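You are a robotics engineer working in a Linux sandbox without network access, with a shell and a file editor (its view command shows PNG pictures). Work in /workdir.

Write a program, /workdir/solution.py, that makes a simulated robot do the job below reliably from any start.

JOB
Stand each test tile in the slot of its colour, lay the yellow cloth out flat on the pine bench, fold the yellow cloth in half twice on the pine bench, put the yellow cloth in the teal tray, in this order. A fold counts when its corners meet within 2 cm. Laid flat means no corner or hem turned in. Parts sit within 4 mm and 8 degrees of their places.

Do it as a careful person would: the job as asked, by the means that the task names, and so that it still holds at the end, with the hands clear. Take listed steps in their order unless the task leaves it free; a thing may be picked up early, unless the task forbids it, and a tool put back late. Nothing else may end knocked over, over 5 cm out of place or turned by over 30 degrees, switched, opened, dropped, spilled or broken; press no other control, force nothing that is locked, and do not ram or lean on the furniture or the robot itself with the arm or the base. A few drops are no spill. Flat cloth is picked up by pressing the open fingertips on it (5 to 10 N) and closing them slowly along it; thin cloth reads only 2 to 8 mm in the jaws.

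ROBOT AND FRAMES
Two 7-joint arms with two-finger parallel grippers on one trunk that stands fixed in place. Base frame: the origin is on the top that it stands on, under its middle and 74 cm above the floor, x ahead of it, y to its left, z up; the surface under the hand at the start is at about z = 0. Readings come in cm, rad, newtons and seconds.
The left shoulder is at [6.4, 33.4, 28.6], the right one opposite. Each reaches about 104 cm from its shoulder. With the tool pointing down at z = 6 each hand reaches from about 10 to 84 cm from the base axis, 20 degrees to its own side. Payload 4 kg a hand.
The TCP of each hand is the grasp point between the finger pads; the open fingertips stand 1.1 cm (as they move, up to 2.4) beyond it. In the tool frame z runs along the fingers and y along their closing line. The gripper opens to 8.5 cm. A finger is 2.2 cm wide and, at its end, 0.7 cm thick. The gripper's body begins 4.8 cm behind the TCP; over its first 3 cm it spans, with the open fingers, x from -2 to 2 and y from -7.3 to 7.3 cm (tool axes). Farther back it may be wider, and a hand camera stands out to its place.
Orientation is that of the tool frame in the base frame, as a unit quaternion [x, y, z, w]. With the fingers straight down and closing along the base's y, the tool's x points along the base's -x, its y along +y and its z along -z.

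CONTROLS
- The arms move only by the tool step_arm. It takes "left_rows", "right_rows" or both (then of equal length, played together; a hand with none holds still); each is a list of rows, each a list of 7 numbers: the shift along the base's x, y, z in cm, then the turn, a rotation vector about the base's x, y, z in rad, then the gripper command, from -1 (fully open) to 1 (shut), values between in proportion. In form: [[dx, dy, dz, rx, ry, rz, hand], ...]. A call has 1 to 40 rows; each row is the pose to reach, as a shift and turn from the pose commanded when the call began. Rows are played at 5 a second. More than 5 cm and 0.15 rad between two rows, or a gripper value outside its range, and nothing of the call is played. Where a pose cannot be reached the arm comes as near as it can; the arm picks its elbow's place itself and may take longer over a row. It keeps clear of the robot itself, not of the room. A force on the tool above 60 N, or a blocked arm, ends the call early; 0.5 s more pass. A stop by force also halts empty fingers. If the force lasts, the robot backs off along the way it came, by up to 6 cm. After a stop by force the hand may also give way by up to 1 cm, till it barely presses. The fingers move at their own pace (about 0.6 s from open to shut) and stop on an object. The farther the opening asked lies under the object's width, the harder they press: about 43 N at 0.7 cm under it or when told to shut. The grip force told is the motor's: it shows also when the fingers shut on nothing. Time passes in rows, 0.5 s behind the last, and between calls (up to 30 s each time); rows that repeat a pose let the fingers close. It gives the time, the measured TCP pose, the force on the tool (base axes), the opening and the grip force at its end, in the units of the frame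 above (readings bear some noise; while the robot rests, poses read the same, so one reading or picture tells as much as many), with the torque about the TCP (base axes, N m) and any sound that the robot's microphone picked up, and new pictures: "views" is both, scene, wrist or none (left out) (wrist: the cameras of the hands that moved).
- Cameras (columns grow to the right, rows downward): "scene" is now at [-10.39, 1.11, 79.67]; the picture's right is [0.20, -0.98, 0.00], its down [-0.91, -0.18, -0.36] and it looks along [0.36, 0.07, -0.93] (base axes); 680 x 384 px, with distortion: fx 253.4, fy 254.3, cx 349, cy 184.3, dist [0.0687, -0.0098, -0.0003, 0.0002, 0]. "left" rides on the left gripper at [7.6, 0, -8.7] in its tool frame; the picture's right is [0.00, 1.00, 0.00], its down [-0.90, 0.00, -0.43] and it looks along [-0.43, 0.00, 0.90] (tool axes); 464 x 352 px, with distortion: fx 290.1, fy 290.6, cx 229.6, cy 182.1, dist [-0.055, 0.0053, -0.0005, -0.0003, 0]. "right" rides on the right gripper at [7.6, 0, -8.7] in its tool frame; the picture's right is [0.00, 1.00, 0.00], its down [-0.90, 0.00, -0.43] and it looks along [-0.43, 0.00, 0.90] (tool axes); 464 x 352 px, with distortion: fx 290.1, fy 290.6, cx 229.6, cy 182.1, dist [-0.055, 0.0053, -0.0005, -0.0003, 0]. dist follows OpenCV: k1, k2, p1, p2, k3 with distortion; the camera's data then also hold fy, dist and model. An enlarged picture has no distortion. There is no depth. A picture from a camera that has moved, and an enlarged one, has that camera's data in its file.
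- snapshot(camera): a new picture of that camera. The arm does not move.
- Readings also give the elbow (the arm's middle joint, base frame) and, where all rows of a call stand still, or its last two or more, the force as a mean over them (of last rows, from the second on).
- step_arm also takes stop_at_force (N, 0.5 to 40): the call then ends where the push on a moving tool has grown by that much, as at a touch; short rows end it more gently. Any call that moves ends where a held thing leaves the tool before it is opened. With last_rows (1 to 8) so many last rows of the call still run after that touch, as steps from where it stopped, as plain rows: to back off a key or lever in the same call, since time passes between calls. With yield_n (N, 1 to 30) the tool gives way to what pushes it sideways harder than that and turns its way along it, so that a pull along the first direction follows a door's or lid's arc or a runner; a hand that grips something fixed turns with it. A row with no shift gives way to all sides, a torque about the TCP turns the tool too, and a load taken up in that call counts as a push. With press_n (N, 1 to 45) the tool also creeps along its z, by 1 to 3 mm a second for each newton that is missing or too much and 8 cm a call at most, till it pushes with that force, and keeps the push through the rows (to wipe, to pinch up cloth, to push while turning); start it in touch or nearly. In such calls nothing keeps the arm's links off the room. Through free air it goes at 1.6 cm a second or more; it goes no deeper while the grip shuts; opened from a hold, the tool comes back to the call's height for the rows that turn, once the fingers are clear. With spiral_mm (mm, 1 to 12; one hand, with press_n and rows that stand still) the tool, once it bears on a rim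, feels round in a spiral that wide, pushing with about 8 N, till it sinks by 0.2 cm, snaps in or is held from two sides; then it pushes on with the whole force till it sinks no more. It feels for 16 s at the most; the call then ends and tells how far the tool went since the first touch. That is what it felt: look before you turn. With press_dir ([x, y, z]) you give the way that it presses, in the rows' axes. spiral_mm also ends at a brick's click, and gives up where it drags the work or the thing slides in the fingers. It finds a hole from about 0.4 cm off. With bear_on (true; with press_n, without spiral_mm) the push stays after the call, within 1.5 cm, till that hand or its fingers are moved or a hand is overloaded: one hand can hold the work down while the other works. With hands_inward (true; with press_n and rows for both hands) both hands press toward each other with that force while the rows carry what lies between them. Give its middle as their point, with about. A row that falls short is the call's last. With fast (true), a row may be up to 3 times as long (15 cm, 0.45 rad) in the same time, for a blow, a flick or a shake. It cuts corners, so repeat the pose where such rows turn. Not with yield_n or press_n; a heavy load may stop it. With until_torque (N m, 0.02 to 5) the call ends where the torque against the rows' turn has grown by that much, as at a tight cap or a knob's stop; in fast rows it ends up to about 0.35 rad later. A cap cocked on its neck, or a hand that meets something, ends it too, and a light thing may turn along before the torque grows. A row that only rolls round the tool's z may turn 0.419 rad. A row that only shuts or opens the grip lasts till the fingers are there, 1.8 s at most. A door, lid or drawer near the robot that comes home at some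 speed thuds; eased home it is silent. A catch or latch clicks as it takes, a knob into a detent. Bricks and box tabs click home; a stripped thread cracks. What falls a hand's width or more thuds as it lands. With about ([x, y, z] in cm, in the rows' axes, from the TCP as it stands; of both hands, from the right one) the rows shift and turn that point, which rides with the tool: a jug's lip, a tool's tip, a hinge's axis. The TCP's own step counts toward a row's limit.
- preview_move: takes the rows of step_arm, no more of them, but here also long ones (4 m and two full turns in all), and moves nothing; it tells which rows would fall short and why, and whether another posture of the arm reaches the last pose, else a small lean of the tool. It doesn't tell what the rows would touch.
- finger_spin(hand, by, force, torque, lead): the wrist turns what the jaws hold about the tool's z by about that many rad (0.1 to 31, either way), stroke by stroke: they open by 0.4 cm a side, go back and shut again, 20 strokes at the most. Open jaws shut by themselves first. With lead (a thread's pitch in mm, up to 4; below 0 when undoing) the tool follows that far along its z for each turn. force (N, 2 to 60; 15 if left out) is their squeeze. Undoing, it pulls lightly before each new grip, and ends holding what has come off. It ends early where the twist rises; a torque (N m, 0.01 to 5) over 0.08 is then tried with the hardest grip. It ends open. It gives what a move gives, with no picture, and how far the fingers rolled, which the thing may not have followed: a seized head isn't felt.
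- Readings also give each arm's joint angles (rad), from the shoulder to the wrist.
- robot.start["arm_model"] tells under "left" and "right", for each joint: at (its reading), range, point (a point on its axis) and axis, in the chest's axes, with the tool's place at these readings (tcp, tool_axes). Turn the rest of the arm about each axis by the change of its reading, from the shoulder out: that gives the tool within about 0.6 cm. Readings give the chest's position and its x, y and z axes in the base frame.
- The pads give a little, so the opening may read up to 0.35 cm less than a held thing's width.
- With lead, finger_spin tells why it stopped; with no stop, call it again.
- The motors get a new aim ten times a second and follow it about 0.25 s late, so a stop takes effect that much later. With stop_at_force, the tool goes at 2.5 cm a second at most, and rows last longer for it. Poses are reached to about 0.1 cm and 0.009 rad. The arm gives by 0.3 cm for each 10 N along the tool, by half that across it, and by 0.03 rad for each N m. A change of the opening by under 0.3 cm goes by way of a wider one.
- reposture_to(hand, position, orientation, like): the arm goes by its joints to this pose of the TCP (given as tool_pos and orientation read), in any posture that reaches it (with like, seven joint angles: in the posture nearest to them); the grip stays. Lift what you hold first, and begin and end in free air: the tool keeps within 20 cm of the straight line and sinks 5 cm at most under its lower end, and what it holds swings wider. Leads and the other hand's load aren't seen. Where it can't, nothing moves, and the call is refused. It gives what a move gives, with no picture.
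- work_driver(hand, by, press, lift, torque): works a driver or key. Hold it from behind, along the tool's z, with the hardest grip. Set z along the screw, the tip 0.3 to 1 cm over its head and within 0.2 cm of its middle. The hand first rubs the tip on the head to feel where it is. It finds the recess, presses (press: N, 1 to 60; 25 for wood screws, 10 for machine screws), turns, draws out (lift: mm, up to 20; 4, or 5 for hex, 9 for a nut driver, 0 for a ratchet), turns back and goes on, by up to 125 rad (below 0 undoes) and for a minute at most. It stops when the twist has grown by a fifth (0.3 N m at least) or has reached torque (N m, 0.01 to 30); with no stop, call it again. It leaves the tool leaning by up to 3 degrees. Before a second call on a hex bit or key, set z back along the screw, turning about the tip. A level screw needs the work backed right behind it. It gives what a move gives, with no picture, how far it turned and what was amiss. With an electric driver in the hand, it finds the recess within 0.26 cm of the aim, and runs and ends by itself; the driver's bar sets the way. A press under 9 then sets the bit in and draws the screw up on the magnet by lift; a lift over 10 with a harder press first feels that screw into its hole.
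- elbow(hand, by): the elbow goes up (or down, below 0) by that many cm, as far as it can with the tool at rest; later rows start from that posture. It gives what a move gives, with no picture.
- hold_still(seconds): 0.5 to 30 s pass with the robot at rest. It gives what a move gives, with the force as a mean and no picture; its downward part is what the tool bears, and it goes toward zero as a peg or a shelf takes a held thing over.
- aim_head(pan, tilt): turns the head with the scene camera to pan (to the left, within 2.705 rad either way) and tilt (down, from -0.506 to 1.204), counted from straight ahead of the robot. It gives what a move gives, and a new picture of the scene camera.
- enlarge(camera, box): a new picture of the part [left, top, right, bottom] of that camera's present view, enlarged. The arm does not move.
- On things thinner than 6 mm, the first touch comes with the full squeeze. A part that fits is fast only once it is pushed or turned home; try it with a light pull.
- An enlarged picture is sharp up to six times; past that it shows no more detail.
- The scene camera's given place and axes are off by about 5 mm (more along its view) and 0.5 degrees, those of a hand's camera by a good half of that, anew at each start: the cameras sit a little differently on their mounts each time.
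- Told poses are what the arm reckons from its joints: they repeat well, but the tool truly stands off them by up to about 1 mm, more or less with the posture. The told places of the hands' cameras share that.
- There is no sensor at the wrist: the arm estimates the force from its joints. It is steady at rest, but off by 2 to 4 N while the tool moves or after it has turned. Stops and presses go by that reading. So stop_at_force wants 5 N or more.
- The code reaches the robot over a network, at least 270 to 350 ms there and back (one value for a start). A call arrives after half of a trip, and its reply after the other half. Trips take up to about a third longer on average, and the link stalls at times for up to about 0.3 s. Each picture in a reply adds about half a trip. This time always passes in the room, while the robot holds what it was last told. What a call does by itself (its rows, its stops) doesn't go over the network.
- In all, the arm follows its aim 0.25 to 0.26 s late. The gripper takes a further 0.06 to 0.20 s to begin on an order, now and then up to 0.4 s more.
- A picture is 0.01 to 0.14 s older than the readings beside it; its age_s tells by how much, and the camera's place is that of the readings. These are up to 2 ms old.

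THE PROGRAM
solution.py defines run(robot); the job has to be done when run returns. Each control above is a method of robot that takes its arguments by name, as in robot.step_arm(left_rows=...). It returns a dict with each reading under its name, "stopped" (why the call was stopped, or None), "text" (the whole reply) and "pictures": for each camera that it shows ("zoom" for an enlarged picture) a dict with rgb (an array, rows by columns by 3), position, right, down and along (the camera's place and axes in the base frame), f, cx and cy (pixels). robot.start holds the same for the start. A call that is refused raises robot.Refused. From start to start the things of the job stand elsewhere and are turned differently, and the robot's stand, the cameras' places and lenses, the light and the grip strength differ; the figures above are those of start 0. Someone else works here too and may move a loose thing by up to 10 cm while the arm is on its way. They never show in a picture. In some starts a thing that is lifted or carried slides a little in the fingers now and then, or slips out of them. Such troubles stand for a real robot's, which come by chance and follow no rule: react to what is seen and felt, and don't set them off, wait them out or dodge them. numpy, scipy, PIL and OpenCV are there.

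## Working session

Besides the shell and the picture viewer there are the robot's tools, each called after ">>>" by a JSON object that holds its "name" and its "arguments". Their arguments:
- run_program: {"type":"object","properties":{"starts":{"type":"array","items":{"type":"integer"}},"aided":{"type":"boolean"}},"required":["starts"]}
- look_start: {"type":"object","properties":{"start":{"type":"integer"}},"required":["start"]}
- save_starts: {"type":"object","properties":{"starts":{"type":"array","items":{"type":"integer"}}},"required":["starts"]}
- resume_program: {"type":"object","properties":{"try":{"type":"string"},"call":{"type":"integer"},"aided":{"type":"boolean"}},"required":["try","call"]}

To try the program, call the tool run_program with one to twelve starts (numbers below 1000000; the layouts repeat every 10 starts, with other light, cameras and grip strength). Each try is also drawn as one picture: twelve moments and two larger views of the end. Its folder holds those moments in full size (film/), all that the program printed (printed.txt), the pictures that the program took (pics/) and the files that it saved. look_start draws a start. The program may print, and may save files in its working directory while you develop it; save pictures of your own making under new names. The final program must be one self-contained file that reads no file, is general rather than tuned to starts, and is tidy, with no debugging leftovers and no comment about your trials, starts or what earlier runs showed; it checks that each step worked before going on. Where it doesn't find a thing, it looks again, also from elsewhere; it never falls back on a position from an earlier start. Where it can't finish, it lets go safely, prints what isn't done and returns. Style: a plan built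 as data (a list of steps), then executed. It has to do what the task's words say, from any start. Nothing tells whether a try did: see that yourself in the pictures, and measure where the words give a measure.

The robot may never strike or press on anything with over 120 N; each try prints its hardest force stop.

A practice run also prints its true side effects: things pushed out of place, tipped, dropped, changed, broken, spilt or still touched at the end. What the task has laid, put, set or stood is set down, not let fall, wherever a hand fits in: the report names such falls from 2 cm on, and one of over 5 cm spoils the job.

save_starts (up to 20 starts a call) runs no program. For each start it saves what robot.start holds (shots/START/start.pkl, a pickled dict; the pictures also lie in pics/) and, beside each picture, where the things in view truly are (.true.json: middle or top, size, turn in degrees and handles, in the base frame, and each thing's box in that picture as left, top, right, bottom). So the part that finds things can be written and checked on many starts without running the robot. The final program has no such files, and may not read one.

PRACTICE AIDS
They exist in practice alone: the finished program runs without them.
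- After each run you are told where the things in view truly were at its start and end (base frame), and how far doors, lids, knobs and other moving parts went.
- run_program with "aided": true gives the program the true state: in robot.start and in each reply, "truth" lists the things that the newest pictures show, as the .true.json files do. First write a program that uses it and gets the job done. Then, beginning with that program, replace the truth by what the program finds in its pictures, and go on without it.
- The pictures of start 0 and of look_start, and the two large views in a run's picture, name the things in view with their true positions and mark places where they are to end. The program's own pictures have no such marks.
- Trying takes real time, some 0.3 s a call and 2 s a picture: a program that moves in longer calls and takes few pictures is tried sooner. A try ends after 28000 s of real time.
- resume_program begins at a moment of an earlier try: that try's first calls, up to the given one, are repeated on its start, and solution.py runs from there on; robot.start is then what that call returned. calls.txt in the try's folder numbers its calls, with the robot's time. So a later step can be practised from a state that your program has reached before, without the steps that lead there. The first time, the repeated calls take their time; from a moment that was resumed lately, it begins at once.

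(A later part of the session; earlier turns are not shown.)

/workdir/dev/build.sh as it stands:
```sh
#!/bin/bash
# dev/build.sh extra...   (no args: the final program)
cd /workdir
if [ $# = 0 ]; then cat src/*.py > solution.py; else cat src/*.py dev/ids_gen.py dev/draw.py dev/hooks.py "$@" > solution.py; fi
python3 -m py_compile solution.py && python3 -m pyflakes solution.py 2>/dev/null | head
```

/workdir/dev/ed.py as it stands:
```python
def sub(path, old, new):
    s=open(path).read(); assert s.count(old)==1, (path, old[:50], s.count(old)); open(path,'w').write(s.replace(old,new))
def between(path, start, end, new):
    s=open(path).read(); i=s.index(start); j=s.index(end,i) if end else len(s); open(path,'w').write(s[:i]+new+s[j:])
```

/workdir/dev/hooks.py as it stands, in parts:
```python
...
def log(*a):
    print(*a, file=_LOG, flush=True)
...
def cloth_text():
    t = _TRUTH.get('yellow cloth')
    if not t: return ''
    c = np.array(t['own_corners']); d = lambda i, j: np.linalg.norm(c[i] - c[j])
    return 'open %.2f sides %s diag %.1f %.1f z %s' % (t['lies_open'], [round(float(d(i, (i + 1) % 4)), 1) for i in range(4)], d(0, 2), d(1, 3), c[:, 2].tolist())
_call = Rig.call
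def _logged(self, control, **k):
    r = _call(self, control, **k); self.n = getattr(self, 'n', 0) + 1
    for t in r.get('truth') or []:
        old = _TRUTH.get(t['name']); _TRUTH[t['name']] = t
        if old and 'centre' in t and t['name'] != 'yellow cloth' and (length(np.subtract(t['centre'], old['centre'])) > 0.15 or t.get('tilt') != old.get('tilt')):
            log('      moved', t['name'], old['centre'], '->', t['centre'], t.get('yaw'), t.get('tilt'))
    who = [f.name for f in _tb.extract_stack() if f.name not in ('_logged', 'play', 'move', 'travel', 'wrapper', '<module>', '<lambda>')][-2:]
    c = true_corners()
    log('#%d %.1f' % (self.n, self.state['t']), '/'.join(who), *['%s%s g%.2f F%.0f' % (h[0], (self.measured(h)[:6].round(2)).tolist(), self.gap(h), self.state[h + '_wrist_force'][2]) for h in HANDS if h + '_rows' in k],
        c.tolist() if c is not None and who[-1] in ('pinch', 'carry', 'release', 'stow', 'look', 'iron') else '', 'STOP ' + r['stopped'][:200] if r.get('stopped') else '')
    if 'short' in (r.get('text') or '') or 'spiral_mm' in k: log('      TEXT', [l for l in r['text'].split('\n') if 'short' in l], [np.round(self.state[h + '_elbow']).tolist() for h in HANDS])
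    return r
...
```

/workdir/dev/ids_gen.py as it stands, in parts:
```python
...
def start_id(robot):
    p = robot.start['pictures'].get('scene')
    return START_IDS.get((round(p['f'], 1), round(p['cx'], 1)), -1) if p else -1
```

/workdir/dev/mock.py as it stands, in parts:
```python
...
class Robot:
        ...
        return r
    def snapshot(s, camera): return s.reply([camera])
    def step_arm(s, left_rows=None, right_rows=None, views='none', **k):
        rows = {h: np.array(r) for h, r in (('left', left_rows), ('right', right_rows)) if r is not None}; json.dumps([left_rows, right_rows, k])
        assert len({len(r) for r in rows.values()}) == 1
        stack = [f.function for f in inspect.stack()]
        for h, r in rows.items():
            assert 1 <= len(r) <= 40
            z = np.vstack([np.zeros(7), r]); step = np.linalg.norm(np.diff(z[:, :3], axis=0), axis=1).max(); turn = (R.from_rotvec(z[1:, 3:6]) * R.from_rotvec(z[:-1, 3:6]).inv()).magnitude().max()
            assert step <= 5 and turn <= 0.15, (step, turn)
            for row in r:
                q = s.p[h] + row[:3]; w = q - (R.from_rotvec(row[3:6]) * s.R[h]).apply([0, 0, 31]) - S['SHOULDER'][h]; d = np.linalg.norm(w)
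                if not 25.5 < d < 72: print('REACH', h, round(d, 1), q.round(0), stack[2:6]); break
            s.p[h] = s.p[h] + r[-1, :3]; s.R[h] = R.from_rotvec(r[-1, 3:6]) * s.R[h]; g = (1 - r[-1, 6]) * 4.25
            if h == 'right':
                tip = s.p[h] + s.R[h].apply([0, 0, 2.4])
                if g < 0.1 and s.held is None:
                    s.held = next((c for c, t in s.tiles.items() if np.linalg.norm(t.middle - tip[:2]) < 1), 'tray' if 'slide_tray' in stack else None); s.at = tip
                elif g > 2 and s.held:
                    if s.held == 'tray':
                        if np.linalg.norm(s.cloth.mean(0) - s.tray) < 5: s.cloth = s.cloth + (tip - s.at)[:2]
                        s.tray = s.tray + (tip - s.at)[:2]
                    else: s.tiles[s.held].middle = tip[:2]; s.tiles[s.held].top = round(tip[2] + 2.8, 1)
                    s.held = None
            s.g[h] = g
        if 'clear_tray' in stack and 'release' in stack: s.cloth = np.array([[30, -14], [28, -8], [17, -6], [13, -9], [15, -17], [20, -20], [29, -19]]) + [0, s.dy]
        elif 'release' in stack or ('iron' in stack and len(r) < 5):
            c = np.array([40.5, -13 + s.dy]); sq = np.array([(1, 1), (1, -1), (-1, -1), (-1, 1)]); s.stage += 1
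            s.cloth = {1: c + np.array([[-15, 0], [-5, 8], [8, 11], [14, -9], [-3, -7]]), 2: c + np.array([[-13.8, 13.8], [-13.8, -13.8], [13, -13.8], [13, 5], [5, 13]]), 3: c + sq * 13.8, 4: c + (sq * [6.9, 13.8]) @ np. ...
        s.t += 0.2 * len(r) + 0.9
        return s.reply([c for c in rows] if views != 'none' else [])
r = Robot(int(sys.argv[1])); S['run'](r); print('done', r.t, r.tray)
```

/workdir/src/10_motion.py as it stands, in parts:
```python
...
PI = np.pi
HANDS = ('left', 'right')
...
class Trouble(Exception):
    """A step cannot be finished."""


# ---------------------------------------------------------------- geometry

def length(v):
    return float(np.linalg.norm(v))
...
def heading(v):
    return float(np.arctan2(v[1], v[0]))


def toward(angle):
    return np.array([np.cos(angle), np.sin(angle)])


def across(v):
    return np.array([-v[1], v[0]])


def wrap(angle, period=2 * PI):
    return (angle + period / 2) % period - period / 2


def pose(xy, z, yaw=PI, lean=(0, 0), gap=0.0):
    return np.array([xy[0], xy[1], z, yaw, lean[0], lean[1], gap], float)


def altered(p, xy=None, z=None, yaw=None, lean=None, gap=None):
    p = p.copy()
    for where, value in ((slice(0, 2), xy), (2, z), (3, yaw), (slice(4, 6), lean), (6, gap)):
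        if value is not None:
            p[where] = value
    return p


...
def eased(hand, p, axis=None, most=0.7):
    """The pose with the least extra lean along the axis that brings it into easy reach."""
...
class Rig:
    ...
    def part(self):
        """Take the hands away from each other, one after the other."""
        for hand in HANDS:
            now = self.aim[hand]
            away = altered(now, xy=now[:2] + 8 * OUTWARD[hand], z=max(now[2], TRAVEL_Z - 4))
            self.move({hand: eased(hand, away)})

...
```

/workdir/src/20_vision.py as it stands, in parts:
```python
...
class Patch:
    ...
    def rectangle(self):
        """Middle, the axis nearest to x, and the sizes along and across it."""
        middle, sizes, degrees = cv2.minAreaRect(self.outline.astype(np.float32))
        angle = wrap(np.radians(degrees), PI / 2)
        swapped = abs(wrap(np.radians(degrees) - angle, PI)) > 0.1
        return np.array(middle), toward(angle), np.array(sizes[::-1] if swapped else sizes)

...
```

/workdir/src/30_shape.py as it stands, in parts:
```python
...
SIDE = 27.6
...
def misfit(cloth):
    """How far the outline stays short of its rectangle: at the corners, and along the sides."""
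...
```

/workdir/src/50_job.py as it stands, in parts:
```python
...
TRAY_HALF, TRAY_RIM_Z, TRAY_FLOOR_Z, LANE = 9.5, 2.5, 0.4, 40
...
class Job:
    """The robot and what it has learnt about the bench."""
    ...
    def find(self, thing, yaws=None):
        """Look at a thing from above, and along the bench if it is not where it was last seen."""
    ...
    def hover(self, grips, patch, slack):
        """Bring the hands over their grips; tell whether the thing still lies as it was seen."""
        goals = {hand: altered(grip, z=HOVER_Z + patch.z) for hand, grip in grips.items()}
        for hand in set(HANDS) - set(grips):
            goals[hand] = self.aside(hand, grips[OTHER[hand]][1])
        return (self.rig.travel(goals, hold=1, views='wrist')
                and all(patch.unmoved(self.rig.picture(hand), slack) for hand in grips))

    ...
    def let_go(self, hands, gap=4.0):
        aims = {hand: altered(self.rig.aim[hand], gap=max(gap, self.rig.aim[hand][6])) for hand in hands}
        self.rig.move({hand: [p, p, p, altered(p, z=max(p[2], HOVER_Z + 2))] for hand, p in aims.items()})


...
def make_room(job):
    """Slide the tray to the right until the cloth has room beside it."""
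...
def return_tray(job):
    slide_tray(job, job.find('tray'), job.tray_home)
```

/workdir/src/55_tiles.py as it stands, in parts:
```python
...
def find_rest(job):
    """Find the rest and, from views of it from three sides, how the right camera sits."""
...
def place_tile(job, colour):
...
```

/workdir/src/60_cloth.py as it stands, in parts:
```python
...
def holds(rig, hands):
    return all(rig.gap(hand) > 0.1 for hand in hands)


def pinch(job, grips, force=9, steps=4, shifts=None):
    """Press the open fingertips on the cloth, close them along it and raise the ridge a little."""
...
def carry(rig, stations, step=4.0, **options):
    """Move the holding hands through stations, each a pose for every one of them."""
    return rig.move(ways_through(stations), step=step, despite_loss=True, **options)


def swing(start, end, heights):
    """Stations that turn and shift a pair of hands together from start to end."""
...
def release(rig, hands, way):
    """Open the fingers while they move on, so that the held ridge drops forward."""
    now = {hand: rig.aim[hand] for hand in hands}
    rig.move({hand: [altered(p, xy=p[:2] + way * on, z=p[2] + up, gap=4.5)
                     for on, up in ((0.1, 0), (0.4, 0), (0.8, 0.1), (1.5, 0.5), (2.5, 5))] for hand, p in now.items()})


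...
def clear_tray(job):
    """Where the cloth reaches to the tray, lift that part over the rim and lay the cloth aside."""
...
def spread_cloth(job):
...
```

```bash
cd /workdir && cat > src/65_fold.py <<'E'
# ---------------------------------------------------------------- folding and stowing

FOLD1_WAY, AHEAD, PACKET_X = toward(np.radians(50)), np.array([1.0, 0]), 26.0
FOLD2_GAP, FOLD2_FORCE, FOLD2_STEPS, FOLD2_INSET = 7.0, 10, 6, 2.4
WHOLE, STRIP, PACKET = np.array([SIDE, SIDE]), np.array([SIDE / 2, SIDE]), np.array([SIDE / 2, SIDE / 2])


def lay_by_crease(rig, end, way, drop):
    """Lift a held crease until the cloth hangs by drop, then drag it down along way to the poses end."""
    def station(on, z):
        lean = AHEAD * np.interp(end['right'][0] + way[0] * on, [15, 33], [0.6, 0])
        return {hand: altered(p, xy=p[:2] + way * on, z=z, lean=p[4:6] + lean) for hand, p in end.items()}

    held, back, low = {hand: rig.aim[hand] for hand in end}, -drop - 2.5, end['right'][2]
    top, stations = drop + 2.5 + low, [{hand: altered(p, z=drop * 0.7) for hand, p in held.items()}]
    if len(end) == 2:
        stations += swing(held, station(back, 0), [top] * 4)
    else:
        stations += [{hand: altered(p, z=top) for hand, p in held.items()}, station(back, top)]
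    arrived = carry(rig, stations, step=2.5, hold=2)
    arrived &= carry(rig, [station(back + 0.5, top - 2), station(back + drop * 0.45, drop * 0.65 + low / 2),
                           station(back + drop * 0.85, drop * 0.2 + low), station(0, low)], step=1.5)
    arrived &= holds(rig, end)
    release(rig, end, way)
    return arrived


def turned(grips, turn, middle, z):
    """The shut grips, turned together about their middle and put with it at a new place."""
    centre, matrix = np.mean([p[:2] for p in grips.values()], 0), np.c_[toward(turn), across(toward(turn))]
    return {hand: altered(p, middle + matrix @ (p[:2] - centre), z, p[3] + turn, matrix @ p[4:6], 0)
            for hand, p in grips.items()}


def first_crease(job, cloth):
    """Grips at the middles of the side hems; the strip is laid aslant, where both arms reach across it."""
    middle, axis, sizes = cloth.rectangle()
    grips = {hand: eased(hand, pose(middle + side * across(axis) * (sizes[1] / 2 - 1.9), 0, heading(axis) + PI / 2, gap=4.5),
                         across(axis), 0.3) for side, hand in zip((1, -1), HANDS)}
    return grips, axis, FOLD1_WAY, job.place + [0, 4], 9, 4


def second_crease(job, cloth):
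    """Grips across the strip; the hand at its open side stands upright to gather both layers."""
    middle, axis, sizes = cloth.rectangle()
    side = axis if sizes[0] < sizes[1] else across(axis)
    side, half = side * np.sign(side @ FOLD1_WAY), sizes.min() / 2
    grips = {'left': pose(middle + side * (half - 1.8), 0, heading(side) + PI, side * 0.35, FOLD2_GAP),
             'right': pose(middle - side * (half - FOLD2_INSET), 0, heading(side), gap=FOLD2_GAP)}
    return grips, -across(side), AHEAD, np.array([PACKET_X, job.place[1] + 5]), FOLD2_FORCE, FOLD2_STEPS


def has_shape(cloth, sizes):
    spare = np.sort(cloth.rectangle()[2]) - sizes
    return spare.max() < 1.3 and spare.min() > -2.2 and misfit(cloth)[0] < 2.6


def expect(cloth, sizes):
    if not has_shape(cloth, sizes):
        raise Askew('the cloth does not lie square')
    return cloth


def fold(job, crease, before, after):
    """Fold the cloth in half by lifting its middle line and laying it down again."""
    for _ in range(4):
        cloth = expect(job.find('cloth'), before)
        grips, axis, way, place, force, steps = crease(job, cloth)
        if job.hover(grips, cloth, 1.0) and pinch(job, grips, force, steps):
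            gap = grips['right'][6]
            end = turned(grips, wrap(heading(way) - heading(axis)), place + way * (SIDE / 4 - gap / 2), 1.0)
            job.last_seen['cloth'] = place
            if not lay_by_crease(job.rig, end, way, SIDE / 2 - gap / 2):
                raise Askew('the cloth slipped while it was folded')
            return expect(job.find('cloth'), after)
    raise Askew('the fingers do not get hold of the cloth')


def stow(job):
    """Take the folded cloth by its last crease and lay it into the tray."""
    for _ in range(4):
        goal, way, _ = job.find('tray').rectangle()
        cloth = expect(job.find('cloth'), PACKET)
        middle, axis, sizes = cloth.rectangle()
        side, crease, half = across(axis), middle + axis * sizes[0] / 2, sizes[1] / 2
        depth, shift, force = (0.9, -2.25, 8) if STOW != 1 else (2.9, 0, 12)
        grips = {'left': pose(crease - depth * axis + side * (half - 1.8), 0.3, heading(side) + PI, side * 0.3, 4.5),
                 'right': pose(crease - depth * axis - side * (half - 2.0), 0.3, heading(side), -side * 0.05, 4.5)}
        if STOW == 2:
            grips = {'right': pose(crease - depth * axis, 0.3, heading(side), gap=4.5)}
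        if job.hover(grips, cloth, 1.0) and pinch(job, grips, force, 5, {hand: axis * shift for hand in grips}):
            end = turned(grips, heading(way) - heading(axis), goal + way * (3.6 if STOW != 1 else 1.8), 2.6)
            job.last_seen['cloth'] = goal
            if not lay_by_crease(job.rig, end, way, sizes[0] - (3.0 if STOW != 1 else 5.0)):
                raise Askew('the cloth slipped on its way to the tray')
            cloth = expect(job.find('cloth'), PACKET)
            if np.abs((cloth.outline - goal) @ np.c_[way, across(way)]).max() > TRAY_HALF:
                raise Askew('the cloth does not lie within the tray')
            return
    raise Askew('the fingers do not get hold of the folded cloth')


E
cat > src/70_plan.py <<'E'
# ---------------------------------------------------------------- the plan

MAKE_ROOM, SPREAD = 'free the cloth from the tray', 'lay the cloth out flat'
# Each step: what it does, its action and arguments, and the step to go back to if the cloth ends askew.
PLAN = [
    ('find the rest', find_rest, (), None),
    *((f'stand the {colour} tile in its slot', place_tile, (colour,), None) for colour in TILE_COLOURS),
    (MAKE_ROOM, clear_tray, (), None),
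    ('slide the tray aside', make_room, (), None),
    (SPREAD, spread_cloth, (), None),
    ('fold the cloth in half', fold, (first_crease, WHOLE, STRIP), SPREAD),
    ('fold the cloth in half again', fold, (second_crease, STRIP, PACKET), SPREAD),
    ('slide the tray back', return_tray, (), None),
    ('put the cloth in the tray', stow, (), MAKE_ROOM),
]
MOST_SETBACKS = 5


def withdraw(job):
    """Open the hands and take them up and apart."""
    job.let_go(HANDS)
    job.rig.part()


def run(robot):
    job, names, index, setbacks = Job(robot), [step[0] for step in PLAN], 0, 0
    while index < len(PLAN):
        name, action, arguments, back_to = PLAN[index]
        try:
            action(job, *arguments)
            index += 1
        except (Trouble, robot.Refused) as trouble:
            print(f'Could not {name}: {trouble}.')
            setbacks += 1
            if not isinstance(trouble, Askew) or setbacks > MOST_SETBACKS:
                break
            index = names.index(back_to)
    withdraw(job)
    print('Not done: ' + '; '.join(names[index:]) + '.' if index < len(PLAN) else 'The job is done.')
E
python3 - <<'E'
exec(open('/workdir/dev/ed.py').read())
sub('/workdir/src/10_motion.py','''    """A step cannot be finished."""
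''','''    """A step cannot be finished."""


class Askew(Trouble):
    """The cloth has lost its shape and has to be spread again."""
''')
sub('/workdir/dev/hooks.py',"""    r = _call(self, control, **k); self.n = getattr(self, 'n', 0) + 1
""","""    r = _call(self, control, **k); self.n = getattr(self, 'n', 0) + 1
    if control == 'preview_move':
        log('   > preview', self.n, r['text'][:330].replace('\\n', ' | ')); return r
""")
sub('/workdir/dev/hooks.py',"'look', 'iron')","'look', 'tug')")
sub('/workdir/dev/mock.py',"    def snapshot(s, camera)","    def preview_move(s, **k): assert len({len(v) for v in k.values()}) == 1; return dict(stopped=None, text='every row is in reach', pictures={})\n    def snapshot(s, camera)")
sub('/workdir/dev/mock.py',"elif 'release' in stack or ('iron' in stack and len(r) < 5):","elif 'release' in stack:")
sub('/workdir/dev/mock.py',"5: c + sq * 6.9}","5: [26, c[1] + 5] + sq * 6.9}")
E
cat > dev/x1.py <<'E'
_ph = plan_hold
def plan_hold(job, cloth, doubtful):
    t0 = _time.process_time(); h = _ph(job, cloth, doubtful)
    log('   > hold', h and ('way', h.way, 'taut', bool(h.taut), 'span %.0f turn %.1f' % (h.span, h.turn), 'along', [round(abs(across(toward(p[3])) @ h.line), 1) for p in h.grips.values()]), '(%.1fs)' % (_time.process_time() - t0)); return h
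def run(robot):
    global FOLD2_GAP, FOLD2_FORCE, FOLD2_STEPS, FOLD2_INSET, LENGTHWISE, TUG_ORDER, STOW
    n = start_id(robot) % 12
    FOLD2_GAP, FOLD2_FORCE, FOLD2_STEPS, FOLD2_INSET = [(7, 10, 6, 2.4), (5, 14, 5, 2.4), (7, 16, 6, 2.4)][n % 3]
    LENGTHWISE, TUG_ORDER, STOW = (1.5, -1.0)[n % 2], (1, -1)[n // 2 % 2], (0, 1, 0, 2)[n // 3]
    log('variant', n, FOLD2_GAP, FOLD2_FORCE, LENGTHWISE, TUG_ORDER, STOW)
    job = Job(robot)
    try:
        find_rest(job)
        for colour in TILE_COLOURS if n in TILE_STARTS else (): place_tile(job, colour)
    except Exception as e:
        log(_tb.format_exc()); print('tiles:', repr(e)); job.let_go(['right'])
    try:
        clear_tray(job); make_room(job); log('place', job.place)
        try: spread_cloth(job)
        except Trouble:
            if job.find('cloth').area < 0.88 * SIDE ** 2: raise
        print('flat', job.k, job.rig.state['t'], cloth_text())
        globals()['has_shape'] = lambda *a: True
        fold(job, first_crease, WHOLE, STRIP); print('fold1', cloth_text())
        fold(job, second_crease, STRIP, PACKET); print('fold2', FOLD2_GAP, FOLD2_FORCE, cloth_text())
        return_tray(job)
        try: stow(job)
        finally: print('stow', STOW, cloth_text())
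    except Exception as e:
        log(_tb.format_exc()); print('cloth:', repr(e))
MAXTRY, TILE_STARTS = 11, (5,)
E
dev/build.sh dev/x1.py && for n in 0 1 9; do python3 dev/mock.py $n; grep -E "hold|Error|line " tmp/mock/log.txt | head; done
```

```text
cloth: TypeError("can't multiply sequence by non-int of type 'numpy.bool'")
done 67.8 [ 46.8        -43.49999932]
  File "solution.py", line 1392, in run
  File "solution.py", line 1142, in spread_cloth
    hold = None if stuck else plan_hold(job, cloth, doubtful)
  File "solution.py", line 1376, in plan_hold
  File "solution.py", line 1051, in plan_hold
    for hold in holds_at(job, cloth, marks, straight > 0.6)[:2] if merit > 0.8 else []:
  File "solution.py", line 1034, in holds_at
TypeError: can't multiply sequence by non-int of type 'numpy.bool'
cloth: TypeError("can't multiply sequence by non-int of type 'numpy.bool'")
done 68.20000000000002 [ 46.8       -58.0258815]
  File "solution.py", line 1392, in run
  File "solution.py", line 1142, in spread_cloth
    hold = None if stuck else plan_hold(job, cloth, doubtful)
  File "solution.py", line 1376, in plan_hold
  File "solution.py", line 1051, in plan_hold
    for hold in holds_at(job, cloth, marks, straight > 0.6)[:2] if merit > 0.8 else []:
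  File "solution.py", line 1034, in holds_at
TypeError: can't multiply sequence by non-int of type 'numpy.bool'
cloth: TypeError("can't multiply sequence by non-int of type 'numpy.bool'")
done 68.0 [ 46.8        -43.49999992]
  File "solution.py", line 1392, in run
  File "solution.py", line 1142, in spread_cloth
    hold = None if stuck else plan_hold(job, cloth, doubtful)
  File "solution.py", line 1376, in plan_hold
  File "solution.py", line 1051, in plan_hold
    for hold in holds_at(job, cloth, marks, straight > 0.6)[:2] if merit > 0.8 else []:
  File "solution.py", line 1034, in holds_at
TypeError: can't multiply sequence by non-int of type 'numpy.bool'
```

```bash
cd /workdir && wc -l src/* dev/x1.py
```

```text
  278 src/10_motion.py
  158 src/20_vision.py
   86 src/30_shape.py
  164 src/40_parts.py
  103 src/50_job.py
  116 src/55_tiles.py
  254 src/60_cloth.py
  102 src/65_fold.py
   39 src/70_plan.py
   31 dev/x1.py
 1331 total
```

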